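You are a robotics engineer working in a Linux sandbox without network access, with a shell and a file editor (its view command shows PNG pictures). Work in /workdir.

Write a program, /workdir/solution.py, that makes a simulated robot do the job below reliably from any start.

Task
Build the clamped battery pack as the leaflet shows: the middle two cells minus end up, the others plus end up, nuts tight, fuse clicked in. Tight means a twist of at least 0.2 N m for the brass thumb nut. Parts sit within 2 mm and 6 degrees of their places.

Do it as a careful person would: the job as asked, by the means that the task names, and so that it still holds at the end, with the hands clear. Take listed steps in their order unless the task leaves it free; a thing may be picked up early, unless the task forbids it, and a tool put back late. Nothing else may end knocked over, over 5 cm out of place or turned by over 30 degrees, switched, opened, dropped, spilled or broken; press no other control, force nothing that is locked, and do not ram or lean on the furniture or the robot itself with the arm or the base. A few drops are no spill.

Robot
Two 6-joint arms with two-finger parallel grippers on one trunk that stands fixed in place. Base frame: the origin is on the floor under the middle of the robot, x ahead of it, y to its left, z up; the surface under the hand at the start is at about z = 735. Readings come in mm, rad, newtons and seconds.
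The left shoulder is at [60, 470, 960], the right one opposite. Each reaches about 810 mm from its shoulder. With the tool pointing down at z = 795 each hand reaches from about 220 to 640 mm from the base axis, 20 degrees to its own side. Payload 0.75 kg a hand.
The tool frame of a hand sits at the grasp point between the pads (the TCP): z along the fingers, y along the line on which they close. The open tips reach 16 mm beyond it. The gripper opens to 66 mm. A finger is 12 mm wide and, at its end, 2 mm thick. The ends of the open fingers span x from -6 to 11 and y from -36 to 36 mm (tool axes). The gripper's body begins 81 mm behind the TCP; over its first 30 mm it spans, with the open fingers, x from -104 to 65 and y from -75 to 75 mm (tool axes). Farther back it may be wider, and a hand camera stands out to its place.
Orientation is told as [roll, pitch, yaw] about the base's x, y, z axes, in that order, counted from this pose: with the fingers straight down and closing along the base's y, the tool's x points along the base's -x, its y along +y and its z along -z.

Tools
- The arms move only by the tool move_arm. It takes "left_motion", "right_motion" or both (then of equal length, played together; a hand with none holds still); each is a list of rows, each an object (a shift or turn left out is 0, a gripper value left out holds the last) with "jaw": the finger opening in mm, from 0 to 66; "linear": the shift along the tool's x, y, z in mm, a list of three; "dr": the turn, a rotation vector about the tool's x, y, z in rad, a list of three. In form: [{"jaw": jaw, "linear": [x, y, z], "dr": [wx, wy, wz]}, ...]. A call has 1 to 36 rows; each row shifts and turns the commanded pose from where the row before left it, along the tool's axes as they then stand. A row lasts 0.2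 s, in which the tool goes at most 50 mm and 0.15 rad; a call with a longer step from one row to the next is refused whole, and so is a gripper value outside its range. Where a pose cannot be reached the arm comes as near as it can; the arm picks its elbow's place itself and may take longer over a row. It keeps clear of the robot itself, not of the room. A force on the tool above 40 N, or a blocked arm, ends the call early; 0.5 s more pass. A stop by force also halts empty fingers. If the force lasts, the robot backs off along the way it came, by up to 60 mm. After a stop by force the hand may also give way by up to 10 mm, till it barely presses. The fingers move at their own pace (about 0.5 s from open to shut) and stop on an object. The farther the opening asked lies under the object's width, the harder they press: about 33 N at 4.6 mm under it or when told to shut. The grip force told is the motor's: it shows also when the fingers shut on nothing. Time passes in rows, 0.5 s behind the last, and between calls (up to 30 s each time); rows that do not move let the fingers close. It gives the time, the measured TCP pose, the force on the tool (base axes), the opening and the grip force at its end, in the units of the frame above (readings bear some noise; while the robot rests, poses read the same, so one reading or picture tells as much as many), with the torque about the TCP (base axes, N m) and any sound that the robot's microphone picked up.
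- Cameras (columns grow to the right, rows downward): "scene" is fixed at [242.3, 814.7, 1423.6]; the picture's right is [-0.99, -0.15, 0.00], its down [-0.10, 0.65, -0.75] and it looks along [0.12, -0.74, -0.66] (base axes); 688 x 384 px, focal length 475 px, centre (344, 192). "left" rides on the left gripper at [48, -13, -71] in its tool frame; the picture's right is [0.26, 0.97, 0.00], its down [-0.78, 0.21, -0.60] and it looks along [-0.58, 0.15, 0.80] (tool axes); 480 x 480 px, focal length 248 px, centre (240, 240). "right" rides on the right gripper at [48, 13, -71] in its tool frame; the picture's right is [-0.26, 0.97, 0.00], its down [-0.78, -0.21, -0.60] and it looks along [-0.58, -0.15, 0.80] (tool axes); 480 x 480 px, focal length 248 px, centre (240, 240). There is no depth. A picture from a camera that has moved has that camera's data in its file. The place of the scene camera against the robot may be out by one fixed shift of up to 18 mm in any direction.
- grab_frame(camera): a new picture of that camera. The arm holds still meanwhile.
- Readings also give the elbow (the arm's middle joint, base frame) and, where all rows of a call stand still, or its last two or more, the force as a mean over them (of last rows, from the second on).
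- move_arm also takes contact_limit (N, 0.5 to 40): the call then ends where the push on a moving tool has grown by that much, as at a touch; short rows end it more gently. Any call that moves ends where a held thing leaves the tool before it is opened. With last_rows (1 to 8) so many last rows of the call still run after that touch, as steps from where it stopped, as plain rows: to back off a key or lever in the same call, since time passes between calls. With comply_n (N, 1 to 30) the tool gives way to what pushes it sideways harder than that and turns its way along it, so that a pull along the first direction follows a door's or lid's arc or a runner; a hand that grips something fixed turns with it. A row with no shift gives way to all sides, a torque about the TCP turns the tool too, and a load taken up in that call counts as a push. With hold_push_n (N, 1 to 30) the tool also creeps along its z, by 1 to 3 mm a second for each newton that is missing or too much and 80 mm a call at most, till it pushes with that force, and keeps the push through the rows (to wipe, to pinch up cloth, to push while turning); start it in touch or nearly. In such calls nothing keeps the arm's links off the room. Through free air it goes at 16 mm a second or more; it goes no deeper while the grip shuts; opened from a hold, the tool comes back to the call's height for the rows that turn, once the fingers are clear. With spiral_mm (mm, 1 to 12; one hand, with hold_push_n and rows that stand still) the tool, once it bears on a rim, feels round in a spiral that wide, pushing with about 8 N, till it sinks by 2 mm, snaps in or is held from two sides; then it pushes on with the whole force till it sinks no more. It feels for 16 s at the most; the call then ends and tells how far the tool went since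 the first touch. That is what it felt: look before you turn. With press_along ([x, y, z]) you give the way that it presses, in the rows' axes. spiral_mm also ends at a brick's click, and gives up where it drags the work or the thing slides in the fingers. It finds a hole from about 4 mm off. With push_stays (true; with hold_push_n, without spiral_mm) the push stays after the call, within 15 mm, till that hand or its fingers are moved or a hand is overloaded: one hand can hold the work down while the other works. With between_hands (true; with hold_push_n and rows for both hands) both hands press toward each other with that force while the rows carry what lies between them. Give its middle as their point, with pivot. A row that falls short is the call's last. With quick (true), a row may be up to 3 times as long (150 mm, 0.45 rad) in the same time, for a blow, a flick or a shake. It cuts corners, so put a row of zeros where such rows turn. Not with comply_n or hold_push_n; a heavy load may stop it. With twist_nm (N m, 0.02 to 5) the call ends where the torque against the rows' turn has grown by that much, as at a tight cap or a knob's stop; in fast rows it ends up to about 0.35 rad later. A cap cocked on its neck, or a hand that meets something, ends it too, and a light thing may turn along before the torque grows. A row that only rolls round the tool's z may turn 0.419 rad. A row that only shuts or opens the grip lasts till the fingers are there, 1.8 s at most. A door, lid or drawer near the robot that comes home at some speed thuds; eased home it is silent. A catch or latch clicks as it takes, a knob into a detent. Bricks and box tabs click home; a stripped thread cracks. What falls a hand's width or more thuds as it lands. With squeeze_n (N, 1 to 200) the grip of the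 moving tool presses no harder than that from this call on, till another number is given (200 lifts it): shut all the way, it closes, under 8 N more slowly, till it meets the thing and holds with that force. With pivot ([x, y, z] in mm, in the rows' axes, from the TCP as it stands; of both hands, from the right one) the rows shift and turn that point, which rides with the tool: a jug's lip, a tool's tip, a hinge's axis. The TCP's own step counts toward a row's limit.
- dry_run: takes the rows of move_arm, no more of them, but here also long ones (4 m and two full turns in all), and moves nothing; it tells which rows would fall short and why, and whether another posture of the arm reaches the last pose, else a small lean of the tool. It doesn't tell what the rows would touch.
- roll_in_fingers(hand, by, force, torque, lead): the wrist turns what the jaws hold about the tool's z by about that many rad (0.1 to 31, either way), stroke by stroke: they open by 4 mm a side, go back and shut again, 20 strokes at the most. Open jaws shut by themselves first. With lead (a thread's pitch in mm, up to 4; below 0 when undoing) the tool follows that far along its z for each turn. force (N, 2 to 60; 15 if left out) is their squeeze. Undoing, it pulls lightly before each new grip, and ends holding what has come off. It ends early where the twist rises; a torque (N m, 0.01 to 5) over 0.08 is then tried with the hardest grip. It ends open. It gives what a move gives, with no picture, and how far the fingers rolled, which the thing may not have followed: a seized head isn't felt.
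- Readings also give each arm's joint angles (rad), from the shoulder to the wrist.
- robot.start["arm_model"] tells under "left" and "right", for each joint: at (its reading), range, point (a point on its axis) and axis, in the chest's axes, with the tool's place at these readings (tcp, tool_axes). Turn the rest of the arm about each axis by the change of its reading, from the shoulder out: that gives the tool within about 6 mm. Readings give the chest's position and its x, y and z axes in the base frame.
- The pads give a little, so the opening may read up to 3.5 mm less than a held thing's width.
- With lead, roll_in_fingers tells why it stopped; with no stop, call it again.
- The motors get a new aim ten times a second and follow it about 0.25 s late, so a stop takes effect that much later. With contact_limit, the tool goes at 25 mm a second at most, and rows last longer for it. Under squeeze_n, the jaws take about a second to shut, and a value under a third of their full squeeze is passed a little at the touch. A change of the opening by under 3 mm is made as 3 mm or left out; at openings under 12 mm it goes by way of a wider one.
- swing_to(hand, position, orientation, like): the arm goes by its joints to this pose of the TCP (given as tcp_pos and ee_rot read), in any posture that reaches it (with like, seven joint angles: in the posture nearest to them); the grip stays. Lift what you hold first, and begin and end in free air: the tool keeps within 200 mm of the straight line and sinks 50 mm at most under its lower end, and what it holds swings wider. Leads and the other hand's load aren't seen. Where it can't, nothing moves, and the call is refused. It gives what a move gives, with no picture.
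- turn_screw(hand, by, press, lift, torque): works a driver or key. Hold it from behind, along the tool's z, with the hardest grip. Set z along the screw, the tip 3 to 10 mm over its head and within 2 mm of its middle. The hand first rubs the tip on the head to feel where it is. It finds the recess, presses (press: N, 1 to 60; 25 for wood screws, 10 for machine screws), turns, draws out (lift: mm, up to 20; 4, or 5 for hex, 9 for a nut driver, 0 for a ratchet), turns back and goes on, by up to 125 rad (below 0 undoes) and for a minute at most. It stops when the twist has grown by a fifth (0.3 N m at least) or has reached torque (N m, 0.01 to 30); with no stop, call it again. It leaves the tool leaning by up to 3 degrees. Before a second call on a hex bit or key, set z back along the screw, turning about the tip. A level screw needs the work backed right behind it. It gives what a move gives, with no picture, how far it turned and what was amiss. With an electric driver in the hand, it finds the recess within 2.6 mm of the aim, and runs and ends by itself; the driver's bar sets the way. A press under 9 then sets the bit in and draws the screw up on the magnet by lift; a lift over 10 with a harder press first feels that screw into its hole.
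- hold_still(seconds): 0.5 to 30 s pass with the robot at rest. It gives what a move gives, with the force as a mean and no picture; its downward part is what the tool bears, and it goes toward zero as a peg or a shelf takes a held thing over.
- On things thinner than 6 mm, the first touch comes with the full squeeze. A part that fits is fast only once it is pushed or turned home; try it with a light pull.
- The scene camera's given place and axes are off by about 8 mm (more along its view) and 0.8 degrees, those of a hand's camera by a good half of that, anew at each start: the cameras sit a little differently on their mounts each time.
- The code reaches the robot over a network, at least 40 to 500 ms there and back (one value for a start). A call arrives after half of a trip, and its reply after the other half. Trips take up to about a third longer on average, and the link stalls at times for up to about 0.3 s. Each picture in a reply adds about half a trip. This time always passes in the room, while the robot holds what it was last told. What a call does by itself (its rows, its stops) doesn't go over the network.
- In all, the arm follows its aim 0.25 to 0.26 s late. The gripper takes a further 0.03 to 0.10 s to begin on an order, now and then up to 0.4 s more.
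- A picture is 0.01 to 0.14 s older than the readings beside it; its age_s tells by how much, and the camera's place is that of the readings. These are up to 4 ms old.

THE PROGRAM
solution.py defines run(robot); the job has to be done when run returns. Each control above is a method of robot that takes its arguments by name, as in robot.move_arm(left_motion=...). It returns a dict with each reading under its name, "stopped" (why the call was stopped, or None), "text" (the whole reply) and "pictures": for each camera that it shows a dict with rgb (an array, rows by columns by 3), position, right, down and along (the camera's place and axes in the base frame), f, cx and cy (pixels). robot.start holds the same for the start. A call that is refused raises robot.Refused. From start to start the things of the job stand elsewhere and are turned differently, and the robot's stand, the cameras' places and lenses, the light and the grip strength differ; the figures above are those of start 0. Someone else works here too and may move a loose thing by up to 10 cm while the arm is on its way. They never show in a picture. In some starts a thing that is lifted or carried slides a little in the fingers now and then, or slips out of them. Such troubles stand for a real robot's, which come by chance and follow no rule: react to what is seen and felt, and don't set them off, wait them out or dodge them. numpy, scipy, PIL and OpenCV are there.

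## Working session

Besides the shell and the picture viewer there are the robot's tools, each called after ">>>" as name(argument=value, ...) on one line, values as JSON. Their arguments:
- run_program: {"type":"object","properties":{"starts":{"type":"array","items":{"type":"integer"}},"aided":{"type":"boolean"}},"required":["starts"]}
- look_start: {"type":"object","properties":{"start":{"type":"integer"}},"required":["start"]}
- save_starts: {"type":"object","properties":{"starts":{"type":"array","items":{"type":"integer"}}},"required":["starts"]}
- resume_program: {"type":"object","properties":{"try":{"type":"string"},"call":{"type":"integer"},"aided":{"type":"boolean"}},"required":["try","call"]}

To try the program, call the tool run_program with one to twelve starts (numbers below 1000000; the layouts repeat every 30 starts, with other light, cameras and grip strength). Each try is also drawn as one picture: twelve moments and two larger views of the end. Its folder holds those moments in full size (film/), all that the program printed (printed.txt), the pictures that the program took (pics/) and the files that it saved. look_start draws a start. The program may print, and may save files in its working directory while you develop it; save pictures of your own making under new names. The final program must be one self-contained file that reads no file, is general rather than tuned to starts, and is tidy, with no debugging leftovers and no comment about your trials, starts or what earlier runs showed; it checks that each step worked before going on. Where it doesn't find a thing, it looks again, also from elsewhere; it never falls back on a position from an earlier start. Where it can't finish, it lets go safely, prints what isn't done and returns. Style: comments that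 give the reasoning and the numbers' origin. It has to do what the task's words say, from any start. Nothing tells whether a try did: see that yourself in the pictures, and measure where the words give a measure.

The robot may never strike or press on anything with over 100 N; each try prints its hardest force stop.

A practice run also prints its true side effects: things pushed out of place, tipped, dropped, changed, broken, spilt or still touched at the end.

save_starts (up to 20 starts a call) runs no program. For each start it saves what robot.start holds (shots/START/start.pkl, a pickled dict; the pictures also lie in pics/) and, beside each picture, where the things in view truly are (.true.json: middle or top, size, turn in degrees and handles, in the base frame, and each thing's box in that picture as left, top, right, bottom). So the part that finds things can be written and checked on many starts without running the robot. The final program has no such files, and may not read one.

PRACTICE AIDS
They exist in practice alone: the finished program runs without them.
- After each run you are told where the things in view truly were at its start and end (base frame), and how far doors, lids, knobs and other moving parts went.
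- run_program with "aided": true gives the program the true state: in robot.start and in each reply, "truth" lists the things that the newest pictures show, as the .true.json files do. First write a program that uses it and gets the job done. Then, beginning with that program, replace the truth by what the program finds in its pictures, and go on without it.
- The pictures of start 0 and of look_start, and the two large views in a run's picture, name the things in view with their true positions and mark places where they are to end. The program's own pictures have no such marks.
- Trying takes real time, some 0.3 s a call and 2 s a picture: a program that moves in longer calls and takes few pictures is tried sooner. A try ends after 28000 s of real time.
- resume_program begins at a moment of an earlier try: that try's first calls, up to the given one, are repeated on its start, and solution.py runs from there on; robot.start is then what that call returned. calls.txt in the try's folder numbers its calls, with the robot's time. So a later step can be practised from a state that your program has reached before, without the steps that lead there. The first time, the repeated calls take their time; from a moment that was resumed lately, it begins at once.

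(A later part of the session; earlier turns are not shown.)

```bash
cd /workdir && ls && wc -l src/*.py *.py
```

```text
build.py
dev0.py
fits006.pkl
fits007.pkl
fits009.pkl
fr.py
head.py
kin0.py
lay.py
lib.py
m1.py
m10.py
m11.py
m12.py
m2.py
m3.py
m4.py
m5.py
m6.py
m7.py
m8.py
m9.py
mont.py
p_pulse.py
p_round.py
p_survey.py
pics
plot.py
runs
sc.py
shots
solution.py
src
start0
tri.py
v
vis0.py
   73 src/a_geom.py
  171 src/b_arm.py
    5 build.py
   25 dev0.py
   22 fr.py
   64 head.py
   37 kin0.py
   18 lay.py
    4 lib.py
   19 m1.py
   10 m10.py
    6 m11.py
   19 m12.py
   64 m2.py
   23 m3.py
   34 m4.py
   12 m5.py
   12 m6.py
   17 m7.py
   18 m8.py
   14 m9.py
   14 mont.py
   22 p_pulse.py
   27 p_round.py
   29 p_survey.py
    8 plot.py
    7 sc.py
  273 solution.py
   28 tri.py
  147 vis0.py
 1222 total
```

```bash
cd /workdir && cat src/a_geom.py src/b_arm.py build.py lib.py mont.py
```

```text
import math

import cv2
import numpy as np
from scipy.spatial.transform import Rotation

# ---------------------------------------------------------------------------
# Geometry.  Lengths are in mm, angles in rad, poses are 4 x 4 matrices.
# ---------------------------------------------------------------------------
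DEG = math.pi / 180
X, Y, Z = np.eye(3)
TABLE = 735.0                              # height of the bench, from the task
POINT_DOWN = np.diag([-1.0, 1.0, -1.0])    # the tool's axes at roll = pitch = yaw = 0
norm, inv = np.linalg.norm, np.linalg.inv


def rot(vector):
    return cv2.Rodrigues(np.asarray(vector, float))[0]


def rotvec(matrix):
    return Rotation.from_matrix(matrix[:3, :3]).as_rotvec()


def pose(place=(0, 0, 0), axes=np.eye(3)):
    """A pose, or an array of them where place or axes have leading axes."""
    out = np.zeros(np.broadcast_shapes(np.shape(place)[:-1], axes.shape[:-2]) + (4, 4))
    out[..., :3, :3], out[..., :3, 3], out[..., 3, 3] = axes, place, 1
    return out


def flat(x, y, z=0.0, yaw=0.0):
    """Pose of a thing that stands level."""
    return pose((x, y, z), rot(Z * yaw))


def carry(frame, points):
    return np.asarray(points, float) @ frame[:3, :3].T + frame[:3, 3]


def step(six):
    """Pose of a shift (first three numbers) and a turn (last three)."""
    return pose(six[:3], rot(six[3:]))


def unstep(frame):
    return np.r_[frame[:3, 3], rotvec(frame)]


def yaw_of(frame):
    return math.atan2(frame[1, 0], frame[0, 0])


def wrap(angle):
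    return (angle + math.pi) % (2 * math.pi) - math.pi


def unit(vector):
    return vector / np.maximum(norm(vector, axis=-1, keepdims=True), 1e-9)


def angle_between(a, b):
    return math.acos(np.clip(unit(a) @ unit(b), -1, 1))


def between(a, b, share):
    """The pose that lies this share of the way from a to b."""
    return a @ step(unstep(inv(a) @ b) * share)


def spread(shift, turn):
    """Information matrix of a pose known to these standard deviations (one or three each)."""
    return np.diag(1 / np.r_[np.broadcast_to(shift, 3), np.broadcast_to(turn, 3)] ** 2)


# ---------------------------------------------------------------------------
# Arms.  Link lengths and joint ranges are those of robot.start["arm_model"].
# The "hand" frame has the tool's axes, with its origin midway between the
# very ends of the fingertips, because those are what has to be placed.
# ---------------------------------------------------------------------------
UPPER_ARM, ELBOW_OFFSET, FOREARM, WRIST_TO_TCP = 300.0, 60.0, 300.0, 199.8
LINK_TO_TOOL = np.array([[0, 0, 1], [0, 1, 0], [-1, 0, 0.0]])
JOINT_LOW = np.array([-3.0, -1.75, 0.36, -1.6, 0.25, -2.85])   # elbow bent, wrist not straight
JOINT_HIGH = np.array([3.0, 1.15, 3.0, 1.6, 2.1, 2.85])
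TCP_TO_HAND = pose((3.3, 0, 15.7))
WIDEST = 66.0


def about(axis, angle):
    """Rotations about one coordinate axis, for an array of angles."""
    out = np.zeros(np.shape(angle) + (3, 3))
    i, j = (axis + 1) % 3, (axis + 2) % 3
    out[..., axis, axis] = 1
    out[..., i, i] = out[..., j, j] = np.cos(angle)
    out[..., j, i] = np.sin(angle)
    out[..., i, j] = -np.sin(angle)
    return out


def shoulder(sign):
    return np.array([60.0, 470.0 * sign, 960.0])


def forward(joints, sign):
    """TCP poses and elbow places for joint angles (any leading axes)."""
    q = np.moveaxis(joints, -1, 0)
    axes = about(2, -sign * q[0]) @ about(1, q[1])
    elbow = shoulder(sign) + axes @ [ELBOW_OFFSET, 0, UPPER_ARM]
    axes = axes @ about(1, q[2] - math.pi / 2)
    wrist = elbow + axes[..., 0] * FOREARM
    axes = axes @ about(0, -sign * q[3]) @ about(1, q[4]) @ about(0, -sign * q[5])
    return pose(wrist + axes[..., 0] * WRIST_TO_TCP, axes @ LINK_TO_TOOL), elbow


def inverse(tcp, sign):
    """Elbow-up joint angles for TCP poses.  Out of reach, the elbow comes out straight."""
    wrist = tcp[..., :3, 3] - WRIST_TO_TCP * tcp[..., :3, 2] - shoulder(sign)
    bearing = np.arctan2(wrist[..., 1], wrist[..., 0])
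    span, upper = norm(wrist, axis=-1), math.hypot(UPPER_ARM, ELBOW_OFFSET)
    kink = math.atan2(ELBOW_OFFSET, UPPER_ARM)
    rise = np.arccos(np.clip((upper ** 2 + span ** 2 - FOREARM ** 2) / (2 * upper * span), -1, 1))
    bend = np.arccos(np.clip((span ** 2 - upper ** 2 - FOREARM ** 2) / (2 * upper * FOREARM), -1, 1))
    lift, fold = np.arccos(wrist[..., 2] / span) - rise - kink, bend + kink
    forearm = about(2, bearing) @ about(1, lift + fold - math.pi / 2)
    rest = np.swapaxes(forearm, -1, -2) @ tcp[..., :3, :3] @ LINK_TO_TOOL.T
    return np.stack([-sign * bearing, lift, fold,
                     -sign * np.arctan2(rest[..., 1, 0], -rest[..., 2, 0]),
                     np.arccos(np.clip(rest[..., 0, 0], -1, 1)),
                     -sign * np.arctan2(rest[..., 0, 1], rest[..., 0, 2])], -1)


def jacobian(function, values, nudge=1e-6):
    middle = function(values)
    return middle, np.array([function(values + e) - middle for e in np.eye(len(values)) * nudge]).T / nudge


class Trouble(Exception):
    """A step did not go as planned."""


class Arm:
    """One arm: where its hand truly is, and moves that allow for the joints' friction."""

    def __init__(self, robot, side):
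        self.robot, self.side, self.sign = robot, side, 1 if side == 'left' else -1
        # What the readings leave out: six joint offsets, the shoulder's shift, the roll axis' shift.
        self.errors = np.zeros(11)
        self.mount = None            # the camera's pose in the hand frame
        self.held = None             # the thing in the fingers
        self.command = None          # joint angles last commanded, None where that is not known
        self.read(robot.start)

    def read(self, reply):
        """Take in a reply.  The rounded joint angles are refined with the TCP and elbow readings."""
        get = lambda name: np.array(reply[f'{self.side}_{name}'], float)
        told = get('joint angles')[[0, 1, 3, 4, 5, 6]]
        tcp = pose(get('tcp_pos'), Rotation.from_euler('xyz', get('ee_rot')).as_matrix() @ POINT_DOWN)

        def misfit(joints):
            at, elbow = forward(joints, self.sign)
            off = unstep(inv(tcp) @ at)
            return np.r_[off[:3] / 0.1, (elbow - get('elbow')) / 0.1, off[3:] / 7e-4, (joints - told) / 7e-4]

        off, slope = jacobian(misfit, told)
        self.joints = told - np.linalg.lstsq(slope, off, rcond=None)[0]
        self.jaw, self.force, self.torque = float(get('gripper_width')), get('ft_force'), get('wrist_torque')
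        self.text = reply['text']

    def hand_at(self, joints, errors=None):
        errors = self.errors if errors is None else errors
        tcp = forward(joints + errors[:6], self.sign)[0]
        return pose(errors[6:9]) @ tcp @ pose((*errors[9:11], 0)) @ TCP_TO_HAND

    def joints_for(self, hands):
        tcp = pose(-self.errors[6:9]) @ hands @ inv(pose((*self.errors[9:11], 0)) @ TCP_TO_HAND)
        return inverse(tcp, self.sign) - self.errors[:6]

    def reaches(self, hands, margin=0.0):
        joints = self.joints_for(hands)
        return ((joints > JOINT_LOW + margin) & (joints < JOINT_HIGH - margin)).all(-1)

    @property
    def hand(self):
        return self.hand_at(self.joints)

    def lag(self, joints, way):
        """How far each joint rests from its command after moving the given way (-1 to 1).

        Measured in free air: a sag under gravity, and a friction band that at
        the shoulder grows with the wrist's distance from it.
        """
        tcp = forward(joints, self.sign)[0]
        out = norm((tcp[:3, 3] - WRIST_TO_TCP * tcp[:3, 2] - shoulder(self.sign))[:2])
        sag = np.array([0, 0.054 * out - 1.5, 6.5, 0, 1.2, 0])
        band = np.array([2.4, 0.026 * out + 9.5, 9.0, 2.2, 4.5, 3.0])
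        return (sag - band * way) / 1000

    def jump(self, joints):
        """Swing to these joint angles, which also makes the commanded pose known."""
        tcp = forward(joints, self.sign)[0]
        turn = Rotation.from_matrix(tcp[:3, :3] @ POINT_DOWN).as_euler('xyz')
        self.read(self.robot.swing_to(hand=self.side, position=tcp[:3, 3].tolist(), orientation=turn.tolist(),
                                      like=np.insert(joints, 2, 0).tolist()))
        self.command = joints

    def play(self, commands, jaw=None, **options):
        """Command these joint angles row by row.  Tells whether all rows ran."""
        if self.command is None:
            self.command = self.joints - self.lag(self.joints, 0)
        rows, before = [], forward(self.command, self.sign)[0]
        for tcp in forward(np.array(commands), self.sign)[0]:
            move = unstep(inv(before) @ tcp)
            count = int(max(norm(move[:3]) / 48, norm(move[3:]) / 0.145)) + 1     # a row's limits
            for part in [between(before, tcp, (i + 1) / count) for i in range(count)]:
                move, before = unstep(inv(before) @ part), part
                rows.append({'linear': move[:3].tolist(), 'dr': move[3:].tolist()})
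        if jaw is not None:
            rows[0]['jaw'] = float(jaw)
        for first in range(0, len(rows), 36):
            reply = self.robot.move_arm(**{f'{self.side}_motion': rows[first:first + 36]}, **options)
            self.read(reply)
            if reply['stopped'] or 'out of reach' in self.text or 'would meet' in self.text:
                self.command = self.joints if reply['stopped'] else None
                return False
        self.command = commands[-1]
        return True

    def follow(self, path, **options):
        """Go through these joint angles, each commanded with the lag that its way there brings."""
        path = np.vstack([self.joints, path])
        # Under a milliradian or so a joint does better to stay where it is stuck.
        ways = np.tanh(np.diff(path, axis=0) * min(len(path) - 1, 6) / 1e-3)
        return self.play([q - self.lag(q, way) for q, way in zip(path[1:], ways)], **options)

    def line(self, hand, pace=10.0, **options):
        """Move the hand straight to a pose, by `pace` mm a row."""
        start = self.hand
        move = unstep(inv(start) @ hand)
        count = int(max(norm(move[:3]) / pace, norm(move[3:]) / 0.1)) + 1
        return self.follow(self.joints_for(np.array([between(start, hand, (i + 1) / count)
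                                                     for i in range(count)])), **options)

    def grip(self, jaw, **options):
        self.read(self.robot.move_arm(**{f'{self.side}_motion': [{'jaw': float(jaw)}]}, **options))
import sys,glob
parts=sorted(glob.glob('/workdir/src/[a-y]_*.py'))
s=''.join(open(p).read() for p in parts)
for extra in sys.argv[1:]: s+='\n\n'+open('/workdir/'+extra).read()
open('/workdir/solution.py','w').write(s)
import glob,pickle,sys,time
exec(compile(''.join(open(p).read() for p in sorted(glob.glob('/workdir/src/[a-y]_*.py'))),'/workdir/solution.py','exec'))
from mont import mont
np.set_printoptions(suppress=True,linewidth=200)
import sys,pickle
from PIL import Image,ImageDraw
def mont(ims,labels,out='v/a.png',cols=3,size=480):
    rows=(len(ims)+cols-1)//cols
    M=Image.new('RGB',(cols*size,rows*size))
    for i,(im,l) in enumerate(zip(ims,labels)):
        im=im if isinstance(im,Image.Image) else Image.fromarray(im)
        if im.size[0]!=size: im=im.resize((size,int(size*im.size[1]/im.size[0])),Image.LANCZOS)
        ImageDraw.Draw(im).text((4,4),str(l),fill=(0,255,0))
        M.paste(im,((i%cols)*size,(i//cols)*size))
    M.save(out)
if __name__=='__main__':
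    L=pickle.load(open(sys.argv[1],'rb')); idx=[int(x) for x in sys.argv[4:]] or range(len(L))
    mont([Image.fromarray(L[i][2]['rgb']).rotate(180) for i in idx],[f'{i} {L[i][0]}' for i in idx],cols=int(sys.argv[2]),size=int(sys.argv[3]))
```

```bash
cd /workdir && cat vis0.py dev0.py p_survey.py p_pulse.py p_round.py lay.py m9.py m10.py m11.py
```

```text
exec(open('/workdir/src/a_geom.py').read())
class Shape:
    def __init__(s):
        s.edges=np.zeros((0,13)); s.cyls=[]; s.boxes=[]; s.posts=[]
    def add(s,p,t,a,b,w=1.):
        n=len(p); s.edges=np.vstack([s.edges,np.c_[p,np.broadcast_to(t,(n,3)),np.broadcast_to(a,(n,3)),np.broadcast_to(b,(n,3)),np.full(n,w)]]); return s
    def line(s,p,q,a=Z,b=Z,w=1.,gap=2.5):
        p,q=np.array(p,float),np.array(q,float); n=max(2,int(norm(q-p)/gap+.37))
        return s.add(p+np.outer((np.arange(n)+1)/(n+1),q-p),unit(q-p),a,b,w)
    def rect(s,x0,x1,y0,y1,z,w=1.,gap=2.5):
        c=[(x0,y0,z),(x1,y0,z),(x1,y1,z),(x0,y1,z)]
        for i in range(4): s.line(c[i-1],c[i],w=w,gap=gap)
        return s
    def ring(s,x,y,r,z,w=1.,up=1,wall=0):
        n=max(12,int(2.2*r+.37)); a=np.arange(n)*2*np.pi/n; o=np.c_[np.cos(a),np.sin(a),0*a]
        return s.add(o*r+[x,y,z],np.cross(Z,o),Z*up if up else o,o if wall else Z*up,w)
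    def block(s,x,y,hx,hy,z0,z1,r=0,w=1.,foot=.3,gap=2.5):
        for d,e,hd,he in((X,Y,hx,hy),(-X,Y,hx,hy),(Y,X,hy,hx),(-Y,X,hy,hx)):
            m=np.array([x,y,0])+d*hd
            s.line(m-e*(he-r)+Z*z1,m+e*(he-r)+Z*z1,d,Z,w,gap)
            if foot: s.line(m-e*(he-r)+Z*z0,m+e*(he-r)+Z*z0,d,d,foot,gap)
        if not r:
            for i in(1,-1):
                for j in(1,-1): s.line((x+i*hx,y+j*hy,z0),(x+i*hx,y+j*hy,z1),i*X,j*Y,w*.6,gap)
        s.boxes.append((x-hx,y-hy,z0,x+hx,y+hy,z1)); return s
    def post(s,x,y,r,z0,z1,w=1.,foot=.3,top=1.):
        s.cyls.append((x,y,r,z0,z1,w)); s.posts.append((x,y,r,z0,z1))
        if top: s.ring(x,y,r,z1,top,wall=1)
        if foot: s.ring(x,y,r,z0,foot,up=0,wall=1)
        return s
    def samples(s,eye):
        e=s.edges; v=unit(eye-e[:,:3]); vis=np.maximum((v*e[:,6:9]).sum(1),(v*e[:,9:12]).sum(1))>.08
        P,T,W,V=[e[:,:3]],[e[:,3:6]],[e[:,12]],[vis]
        for x,y,r,z0,z1,w in s.cyls:
            d=eye[:2]-[x,y]; a=math.atan2(d[1],d[0]); h=math.acos(min(1,r/norm(d))); n=max(2,int((z1-z0)/2.5+.37))
            for b in(a+h,a-h):
                P.append(np.c_[np.full(n,x+r*math.cos(b)),np.full(n,y+r*math.sin(b)),z0+(z1-z0)*(np.arange(n)+1)/(n+1)]);T.append(np.tile(Z,(n,1)));W.append(np.full(n,w));V.append(np.full(n,h>.3))
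        return np.vstack(P),np.vstack(T),np.concatenate(W),np.concatenate(V)
    def hides(s,P,eye,grow=-.4):
        D=eye-P; D[np.abs(D)<1e-6]=1e-6; out=np.zeros(len(P),bool)
        for b in s.boxes:
            t0,t1=(np.array(b[:3])-grow-P)/D,(np.array(b[3:])+grow-P)/D
            out|=np.maximum(np.minimum(t0,t1).max(1),0)<np.minimum(np.maximum(t0,t1).min(1),1)
        for x,y,r,z0,z1 in s.posts:
            o=P[:,:2]-[x,y]; a=(D[:,:2]**2).sum(1); b=(o*D[:,:2]).sum(1); q=b*b-a*((o*o).sum(1)-(r+grow)**2); h=np.sqrt(np.maximum(q,0))
            t0,t1=(z0-grow-P[:,2])/D[:,2],(z1+grow-P[:,2])/D[:,2]
            out|=(q>0)&(np.maximum.reduce([(-b-h)/a,np.minimum(t0,t1),0*a])<np.minimum.reduce([(-b+h)/a,np.maximum(t0,t1),0*a+1]))
        return out
class View:
    def __init__(s,p,mask=None):
        s.rgb=p['rgb']; s.f=p['f']; s.c=np.array([p['cx'],p['cy']])-.5
        A=np.array([p['right'],p['down'],p['along']]).T; u,_,vt=np.linalg.svd(A)
        s.told=pose(p['position'],u@vt)
        im=cv2.GaussianBlur(s.rgb.astype('f4'),(0,0),.6)
        s.im=cv2.transform(im,np.array([[.33,.34,.33],[1,-1,0],[.4,.4,-.8]],'f4'))
        s.mask=np.zeros(im.shape[:2],bool) if mask is None else mask
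    def px(s,P): return P[...,:2]/np.maximum(P[...,2:],1)*s.f+s.c
    def free(s,uv,m=3):
        h,w=s.mask.shape; ok=(uv[:,0]>m)&(uv[:,0]<w-1-m)&(uv[:,1]>m)&(uv[:,1]<h-1-m)
        i=np.where(ok[:,None],uv+.5,0).astype(int); return ok&~s.mask[i[:,1],i[:,0]]
    def outline(s,shape,T):
        eye=inv(T)[:3,3]; P,Tn,W,V=shape.samples(eye); V&=~shape.hides(P,eye)
        C=carry(T,P); uv=s.px(C); t=s.px(C+Tn@T[:3,:3].T*.1)-uv
        V&=s.free(uv)&(C[:,2]>10); n=unit(t)[:,::-1]*[1,-1]
        return P,uv,n,W,V
    def seek(s,uv,n,reach):
        k=np.arange(-2*reach-3,2*reach+4)*.5; t=n[:,::-1]*[1,-1]; prof=0
        for o in(-1,0,1):
            g=((uv+t*o)[:,None]+n[:,None]*k[:,None]).astype('f4'); prof=prof+cv2.remap(s.im,g[...,0],g[...,1],cv2.INTER_CUBIC,borderMode=cv2.BORDER_REPLICATE)/3
        g=norm(prof[:,2:]-prof[:,:-2],axis=2); k=k[2:-2]; m=g[:,1:-1]
        sc=np.where((m>=g[:,:-2])&(m>g[:,2:]),np.sqrt(m)*np.exp(-.7*(k/reach)**2),0); j=sc.argmax(1); i=np.arange(len(j))
        a,b,c=g[i,j],g[i,j+1],g[i,j+2]; d=k[j]+.25*(a-c)/np.minimum(a-2*b+c,-1e-6)
        return np.where(sc[i,j]>0,d,0),np.where(sc[i,j]>0,b,0)
    def fit(s,shape,T,prior=None,reaches=(6,4,3,2,2,2)):
        T0=T; prior=spread(30,.3) if prior is None else prior
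        for reach in reaches:
            P,uv,n,W,V=s.outline(shape,T); idx=np.flatnonzero(V)
            if len(idx)<8: return None
            P,uv,n,W=P[V],uv[V],n[V],W[V]; d,g=s.seek(uv,n,reach); goal=(uv*n).sum(1)+d; w0=W*g**2/(g**2+25)
            for it in range(3):
                C=carry(T,P); r=goal-(s.px(C)*n).sum(1)
                G=np.c_[n,-(n*C[:,:2]).sum(1)/C[:,2]]*(s.f/C[:,2:])@T[:3,:3]; J=np.c_[G,np.cross(P,G)]
                w=w0/(1+(r/(.25*reach))**2)/.8**2
                H=J.T@(J*w[:,None]); T=T@step(np.linalg.solve(H+prior,J.T@(w*r)-prior@unstep(inv(T0)@T)))
        return dict(T=T,H=H,idx=idx,n=n,goal=goal,w=w,r=r,good=(W*((abs(r)<1)&(g>4))).sum()/W.sum())
    def search(s,shape,T,span=24,turn=.15):
        P,uv,n,W,V=s.outline(shape,T); V=np.flatnonzero(V)[::2]; P,n,W=P[V],n[V],W[V]
        im=cv2.GaussianBlur(s.im,(0,0),1.2); gx,gy=cv2.Sobel(im,-1,1,0)/8,cv2.Sobel(im,-1,0,1)/8
        xx,yy,xy=(gx*gx).sum(2),(gy*gy).sum(2),(gx*gy).sum(2); m=(xx+yy+6)*~s.mask+1e9*s.mask
        A,B=(xx-yy)/m,2*xy/m; c2,s2=n[:,0]**2-n[:,1]**2,2*n[:,0]*n[:,1]; best=(-1,T)
        g=np.stack(np.meshgrid(*[np.arange(-span,span+.1,1.5)]*2,[0.]),-1).reshape(-1,1,3)
        for dz in(-12,-6,0,6):
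          for a in np.arange(-turn,turn+.001,.03):
            uv=s.px(carry(T,P@rot(Z*a).T+g+Z*dz)).astype('f4'); sc=((cv2.remap(A,uv,None,1)*c2+cv2.remap(B,uv,None,1)*s2)*W).sum(1)/W.sum()
            if sc.max()>best[0]: best=(sc.max(),T@flat(*g[sc.argmax(),0,:2],dz,a))
        return best
    def draw(s,shape,T,k=3,crop=True):
        P,uv,n,W,V=s.outline(shape,T); uv=uv[V]
        lo=np.maximum(uv.min(0)-12,0).astype(int); side=int((np.minimum(uv.max(0)+12,480)-lo).max()); 
        M=np.array([[1,0,-lo[0]],[0,1,-lo[1]]])*(k*160/side); im=cv2.warpAffine(s.rgb,M,(k*160,k*160),flags=cv2.INTER_CUBIC)
        for p in uv@M[:,:2].T+M[:,2]: cv2.circle(im,tuple((p*16).astype(int)),14,(0,255,0),-1,cv2.LINE_AA,4)
        return im
CELLS=[(x,y) for x in(-24,0,24) for y in(-12,12)]
def lower(d):
    s=Shape().block(0,0,62,d['hy'],0,12,r=5)
    for x,y in CELLS: s.ring(x*d['pitch']/24,y*d['pitchy']/24,d['rc'],12)
    for x in(-1,1): s.ring(x*d['rod'],0,d['rh'],12)
    return s
def upper(d):
    s=Shape().block(0,0,62,d['hy'],0,d['z'],r=5)
    s.edges=s.edges[(abs(s.edges[:,0])>42)|(s.edges[:,2]<1)]
    for y in(-1,1): s.line((-40,y*d['hy2'],d['z2']),(40,y*d['hy2'],d['z2']),Y*y,Z)
    for x,y in CELLS: s.ring(x*d['pitch']/24,y*d['pitchy']/24,d['rc'],d['zc'])
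    for x in(-1,1): s.ring(x*d['rod'],0,d['rh'],d['z'])
    return s
def labels(s,d):
    for x in(-1,1): s.rect(x*d['l0'],x*d['l1'],d['l2'],d['l3'],d['z'],gap=1.5)
def base(d):
    s=Shape().block(0,0,62,d['hy'],0,d['z'],r=5)
    s.edges=s.edges[(abs(s.edges[:,0])>42)|(s.edges[:,2]<1)]
    for y in(-1,1): s.line((-40,y*d['hy2'],d['z2']),(40,y*d['hy2'],d['z2']),Y*y,Z)
    labels(s,d)
    for x in(-1,1): s.post(x*d['rod'],0,d['rr'],d['z'],d['zt'],w=.6,foot=0,top=.5)
    s.rect(-d['px'],d['px'],-d['py'],d['py'],d['z2'],w=.3)
    return s
def term(d):
    s=Shape().block(0,0,62,d['hy'],0,d['z'],r=5); labels(s,d)
    for x in(-1,1): s.ring(x*d['rod'],0,d['rh'],d['z']); s.post(x*d['tx'],d['ty'],d['tr'],d['z'],d['tz'],top=.3)
    s.block(0,d['by'],d['bx'],d['bw'],d['z'],d['bz'],foot=1,gap=1.5); s.rect(-d['sx'],d['sx'],d['by']-d['sy'],d['by']+d['sy'],d['bz'],gap=1.5,w=.5)
    return s
def dark_mask(rgb):
    g=cv2.GaussianBlur(rgb.max(2),(0,0),1.5); m=(g<62).astype('u1'); m=cv2.morphologyEx(m,cv2.MORPH_OPEN,np.ones((5,5)))
    n,l=cv2.connectedComponents(m); k=set(l[330:,0])|set(l[330:,-1]); k.discard(0)
    return cv2.dilate(np.isin(l,list(k)).astype('u1'),np.ones((9,9)))>0
def measure(make,d,free,items,rounds=4):
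    for _ in range(rounds):
        Hs=np.eye(len(free))*.5; gs=np.zeros(len(free))
        for it in items:
            v=it[0]; sh=make(d); f=v.fit(sh,it[1],reaches=(3,2,2)); T=it[1]=f['T']; it[2:]=[f]
            def res(sh,T): return (v.px(carry(T,sh.samples(inv(T)[:3,3])[0][f['idx']]))*f['n']).sum(1)
            r0=res(sh,T); Jp=np.array([(res(make({**d,k:d[k]+1e-4}),T)-r0)/1e-4 for k in free]).T
            if abs(Jp).max()>100: print('skip'); continue
            Jt=np.array([(res(sh,T@step(e*1e-5))-r0)/1e-5 for e in np.eye(6)]).T; w=np.sqrt(f['w'])[:,None]
            Jp=Jp*w; Jt=Jt*w; Jp=Jp-Jt@np.linalg.lstsq(Jt,Jp,rcond=None)[0]
            Hs+=Jp.T@Jp; gs+=Jp.T@(w[:,0]*(f['goal']-r0))
        for k,x in zip(free,np.linalg.solve(Hs,gs)): d[k]+=x
    print({k:f'{d[k]:.2f}±{e:.2f}' for k,e in zip(free,np.sqrt(np.diag(inv(Hs))))}); print([(round(i[2]['good'],2),round(np.median(abs(i[2]['r'])),2)) for i in items].__repr__().replace('np.float64',''))
import pickle
from vis0 import *
from head import rpy2R,meas_q,fk,ik
from mont import mont
np.set_printoptions(suppress=True,linewidth=200)
src=open('m2.py').read(); exec(src[src.index('def mount'):src.index('items=[]')]); exec(src[src.index('def coarse'):src.index('for it in items:\n    v,j')])
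FD={'x0': 11.3, 'z0': 15.7, 'x1': 1.64, 'z1': 15.64, 't1': 0, 'fx': -20.23, 'ft': 6.05, 'ox': 22.62, 'ot': 26.43, 't0': 2.03, 'ax': 4.48, 'at': 2.01, 'az': -3.85, 'hx': -14.48, 'ht': 7.39}
def fmask(v,M,jaw):
    m=np.zeros((480,480),'u1')
    for g in(1,-1):
        for hull in([(11.3,0,15.7),(11.3,2,15.7),(1.6,0,15.7),(1.6,2,15.7),(22.6,5,-40),(22.6,26.5,-40),(-22,6,-50),(-22,26,-50)],[(22.6,5,-39),(22.6,27,-39),(32,6,-47),(33,26,-47),(33,6,-55),(33,26,-55),(-27,7,-64),(-27,27,-64),(-20,6,-45),(26,7,-64),(26,27,-64)]):
            P=np.array(hull,float); P[:,1]=g*(jaw/2+P[:,1]); C=carry(inv(M),P)
            cv2.fillConvexPoly(m,cv2.convexHull(np.clip(v.px(C),-3000,3000).astype('i4')),1)
    return cv2.dilate(m,np.ones((7,7)))>0
lab=dict(l0=43,l1=59,l2=-24,l3=-14)
SH={'upper cell frame':upper(dict(hy=28,hy2=28,z=7,z2=9,zc=7,pitch=24,pitchy=24,rc=9.5,rod=50,rh=3.5)),
'lower cell frame':lower(dict(hy=28,pitch=24,pitchy=24,rc=10,rod=50,rh=4.1)),
'pack base':base(dict(hy=29,hy2=28.2,z=8,z2=10,rod=50,rr=2.85,zt=99.7,px=35.7,py=24.1,**lab)),
'terminal plate':term(dict(hy=28,z=8,rod=50,rh=3.5,tx=24,ty=18.5,tr=4.3,tz=15,by=0,bx=17,bw=7,bz=19,sx=11.2,sy=2,**lab))}
def calib_mount(side,pics):
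    v,j=pics[0]; T=coarse(v,fingers(FD,j,side),inv(mount(side))@pose((-3,0,-1)))
    Hs=spread(5,.006); g=-Hs@unstep(mount(side)@T)
    for v,j in pics:
        f=v.fit(fingers(FD,j,side),T,spread(5,.05)); Hs=Hs+f['H']; g=g+f['H']@unstep(inv(T)@f['T'])
    return inv(T@step(np.linalg.solve(Hs,g)))
import pickle
def aim(x,y,z,yaw,tilt): return pose((x,y,z),rot(Z*yaw*DEG)@rot(-Y*tilt*DEG)@POINT_DOWN)
VIEWS={'left':[(300,400,950,0,-10),(470,380,940,-10,-10),(440,150,940,-25,-8),(290,130,950,-20,-10),(380,90,930,50,-5),(400,250,930,-110,0),(520,120,930,-50,12)],
 'right':[(300,-260,950,0,-10),(470,-230,940,0,-10),(420,-100,940,20,0),(290,-40,950,15,-8),(340,-40,930,95,0),(400,-100,920,-45,0),(480,-30,920,45,18)]}
def run(robot):
    D=[]; A=[Arm(robot,s) for s in('left','right')]
    def rec(a,tag):
        g=robot.grab_frame(camera=a.side); D.append(dict(tag=tag,side=a.side,q=a.joints,jaw=a.jaw,pic=g['pictures'][a.side],truth=g.get('truth')))
    def go(a,h):
        q=a.joints_for(h); n=int(abs(q-a.joints).max()/.1)+2; s=(1-np.cos(np.arange(1,n+1)/n*np.pi))/2
        if not a.follow(a.joints+(q-a.joints)*s[:,None]): print('stop',a.text[-300:])
    try:
        for a in A: a.jump(a.joints_for(aim(300,400*a.sign,980,0,-10)))
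        for a in A:
            for j in(50,35,20): a.grip(j); rec(a,'jaw')
            a.grip(66)
            for v in VIEWS[a.side]: go(a,aim(*v)); rec(a,'view')
            go(a,aim(300,400*a.sign,980,0,-10))
        rng=np.random.default_rng(int(robot.start['left_tcp_pos'][0]*10)); E=[]
        for i in range(24):
            a=A[1]; r=rng.uniform(430,560); t=rng.choice([0,0,15]); r+=t*3; az=rng.uniform(35,55); mode=i%6
            h=aim(60+r*np.cos(az*DEG),-470+r*np.sin(az*DEG),870,az+(rng.uniform(-90,90) if t==0 else 0),t); go(a,pose(Z*40)@h); e=[]; off=np.zeros(3)
            for k,z in enumerate((12,6,3,0) if mode<4 else (6,6,6,6,0)):
                goal=pose(Z*z)@h; a.line(pose(off)@goal,pace=10 if k==0 else (10,1.5,10,1.5,10,10)[mode]); err=goal[:3,3]-a.hand[:3,3]
                if mode in(2,3,5): off=off+.6*err
                e.append(np.r_[rot(-Z*az*DEG)@err,rotvec(a.hand@inv(goal))])
            E.append((mode,r,t,np.array(e)))
        D.append(dict(tag='servo',E=E))
    finally: pickle.dump(D,open('log.pkl','wb'))
import pickle
def aim(x,y,z,yaw,tilt): return pose((x,y,z),rot(Z*yaw*DEG)@rot(-Y*tilt*DEG)@POINT_DOWN)
def run(robot):
    D=[]; A=[Arm(robot,s) for s in('left','right')]
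    def go(a,h):
        q=a.joints_for(h); n=int(abs(q-a.joints).max()/.1)+2; s=(1-np.cos(np.arange(1,n+1)/n*np.pi))/2
        if not a.follow(a.joints+(q-a.joints)*s[:,None]): print('stop',a.text[-300:])
    try:
        for a in A: a.jump(a.joints_for(aim(300,400*a.sign,980,0,-10)))
        rng=np.random.default_rng(int(robot.start['left_tcp_pos'][0]*10)); a=A[1]
        for i in range(8):
            r=rng.uniform(430,560); t=rng.choice([0,0,15]); r+=t*3; az=rng.uniform(35,55)
            h=aim(60+r*np.cos(az*DEG),-470+r*np.sin(az*DEG),870,az+(rng.uniform(-90,90) if t==0 else 0),t); go(a,pose(Z*30)@h); a.line(h)
            q=a.joints; a.play([q-a.lag(q,0)]); D.append(('relax',q,0*q,a.joints-q))
            for k in range(48):
                q=a.joints; c=q-a.lag(q,0); p=np.zeros(6); mode=k%4
                js=(0,4) if mode<2 else (2,3)
                for j in js: p[j]=rng.choice([-1,1])*rng.uniform(*{0:(2,11),4:(4,24),2:(8,30),3:(2,18)}[j])*1e-3
                a.play([c+p,c] if mode%2==0 else [c+p,c+p,c]); D.append(('pulse%d'%(mode%2),q,p,a.joints-q))
            for k in range(5):
                q=a.joints; c=q-a.lag(q,0); g=q+[0,.008,0,0,0,0]; c[1]=(g-a.lag(g,1))[1]; a.play([c]); D.append(('dip',q,g-q,a.joints-q))
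    finally: pickle.dump(D,open('log.pkl','wb'))
def aim(x,y,z,yaw,tilt): return pose((x,y,z),rot(Z*yaw*DEG)@rot(-Y*tilt*DEG)@POINT_DOWN)
def run(robot):
    np.set_printoptions(suppress=True,linewidth=200)
    a=Arm(robot,'right'); b=Arm(robot,'left'); b.jump(b.joints_for(aim(300,400,980,0,-10)))
    q0=a.joints_for(aim(400,-130,900,45,0))
    def mv(rows): a.read(robot.move_arm(right_motion=rows))
    def mid():
        out=[]
        for s in(1,-1,1,-1):
            a.command=q0; a.play([q0+s*np.array([20,60,-30,20,20,20])*1e-3*k for k in(.5,1,.5,0)]); out.append(a.joints-q0)
        return (np.mean(out,0)*1e3).round(1)
    def test(name,rows,n):
        a.jump(q0); m0=mid()
        for i in range(n): mv(rows)
        print(name,m0,mid())
    test('dr 4e-4 x36 (14.4)',[{'dr':[0,0,4e-4]}]*36,1)
    test('dr 4e-5 x216 (8.6)',[{'dr':[0,0,4e-5]}]*36,6)
    test('lin .04 x108 (4.3mm=9)',[{'linear':[0,.04,0]}]*36,3)
    test('zero calls',[{'linear':[0,0,0]}],40)
    M=step(np.array([20,10,5,.03,.05,.1])); f=lambda M:{'linear':M[:3,3].tolist(),'dr':rotvec(M).tolist()}
    test('out and back',[f(M),f(inv(M))]*18,2)
    M=step(np.array([3,2,1,.003,.015,.01]))
    test('small out and back',[f(M),f(inv(M))],60)
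    a.jump(q0); mid()
    for s in(1,-1):
        for i in range(30):
            q=a.joints; a.play([a.command+s*np.array([.4,0,0,0,0,.8])*1e-3]); print(((a.command-q0)*1e3).round(1)[[0,5]],((a.joints-q0)*1e3).round(1))
import json,pickle,numpy as np
ab={'pack base':'B','narrow copper plate':'n','wide copper plate':'w','lower cell frame':'L','pack cell':'c','spacer sleeve':'s','upper cell frame':'U','terminal plate':'T'}
def things(st):
    seen={}
    for c in('scene','left','right'):
        for t in json.load(open(f'shots/{st}/pics/000_{c}.true.json'))['things']:
            seen[(t['name'],tuple(t['centre']))]=t
    return list(seen.values())
if __name__=='__main__':
  for st in range(30):
    T=things(st); s=''
    for t in T:
        n=ab.get(t['name'],t['name']); c=t['centre']
        if n=='c' and c[2]>769: continue
        if n=='w': continue
        s+=f"{n}({c[0]:.0f},{c[1]:.0f}"+(f",{t['yaw']:.0f}" if n in 'BLUT' else '')+(f" t{t['tilt']}" if t['tilt'] else '')+(f" {t['size']} z{c[2]}" if len(n)>1 else '')+") "
    C=np.array([t['centre'] for t in T if t['name']=='pack cell' and t['centre'][2]>769])
    print(st,s,'C',len(C),C.mean(0)[:2].round())
from lib import *
E=[];TR={}
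for st in range(12):
    D=pickle.load(open(f'runs/010_start{st}/log.pkl','rb')); E+=D[-1]['E']
    for d in D[:-1]:
        for t in d['truth'] or []: TR.setdefault(t['name'],{})[st]=t
for m in range(6):
    e=np.array([x[3] for x in E if x[0]==m]); print('mode',m)
    for k in range(e.shape[1]): print('  mean',e[:,k,:3].mean(0).round(2),'sd',e[:,k,:3].std(0).round(2),'rot',(e[:,k,3:].std(0)*57).round(2),'lat p50/p90',np.percentile(norm(e[:,k,:2],axis=1),[50,90]).round(2))
for n,v in TR.items():
    if 'plate' in n and 'rest' not in n or 'frame' in n: continue
    print(n,[(s,t['centre'],t['yaw'],t['tilt']) for s,t in list(v.items())[:12 if n in('yellow fuse',) or 'leaf' in n else 2]],list(v.values())[0]['size'])
D=pickle.load(open(f'runs/010_start4/log.pkl','rb')); V=[d for d in D if d['tag']=='view']
mont([np.rot90(d['pic']['rgb'],2) for d in V],[d['side'] for d in V],cols=5,size=384)
from lib import *
from plot import scatter
D=sum([pickle.load(open(f'runs/011_start{st}/log.pkl','rb')) for st in(12,13)],[]); ims=[]
for j,R in((0,12),(4,24),(2,30),(3,18)):
    ims.append(scatter([[(d[2][j]*1e3,d[3][j]*1e3) for d in D if d[0]==t and d[2][j]] for t in('pulse0','pulse1')],f'joint {j}',(-R,R),(-R*.75,R*.75),600))
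mont(ims,['']*4,cols=2,size=600)
for t in('relax','dip'):
    E=np.array([d[3] for d in D if d[0]==t])*1e3; print(t,E.mean(0).round(2),E.std(0).round(2))
for j in(4,2):
    E=np.array([d[3] for d in D if d[0][0]=='p' and d[2][j]])*1e3; print(j,E.mean(0).round(2),E.std(0).round(2))
from lib import *
for st in(12,13):
    D=pickle.load(open(f'runs/011_start{st}/log.pkl','rb'))
    for b in range(8):
        B=D[b*54:(b+1)*54]; print(st,b,B[0][1].round(2),'relax',(B[0][3]*1e3).round(1),'unpulsed mean',np.round([np.mean([d[3][j] for d in B[1:49] if not d[2][j]])*1e3 for j in range(6)],1),'sd',np.round([np.std([d[3][j] for d in B[1:49] if not d[2][j]])*1e3 for j in range(6)],1))
for d in D[1:14]: print((d[2]*1e3).round(1),(d[3]*1e3).round(1))
```

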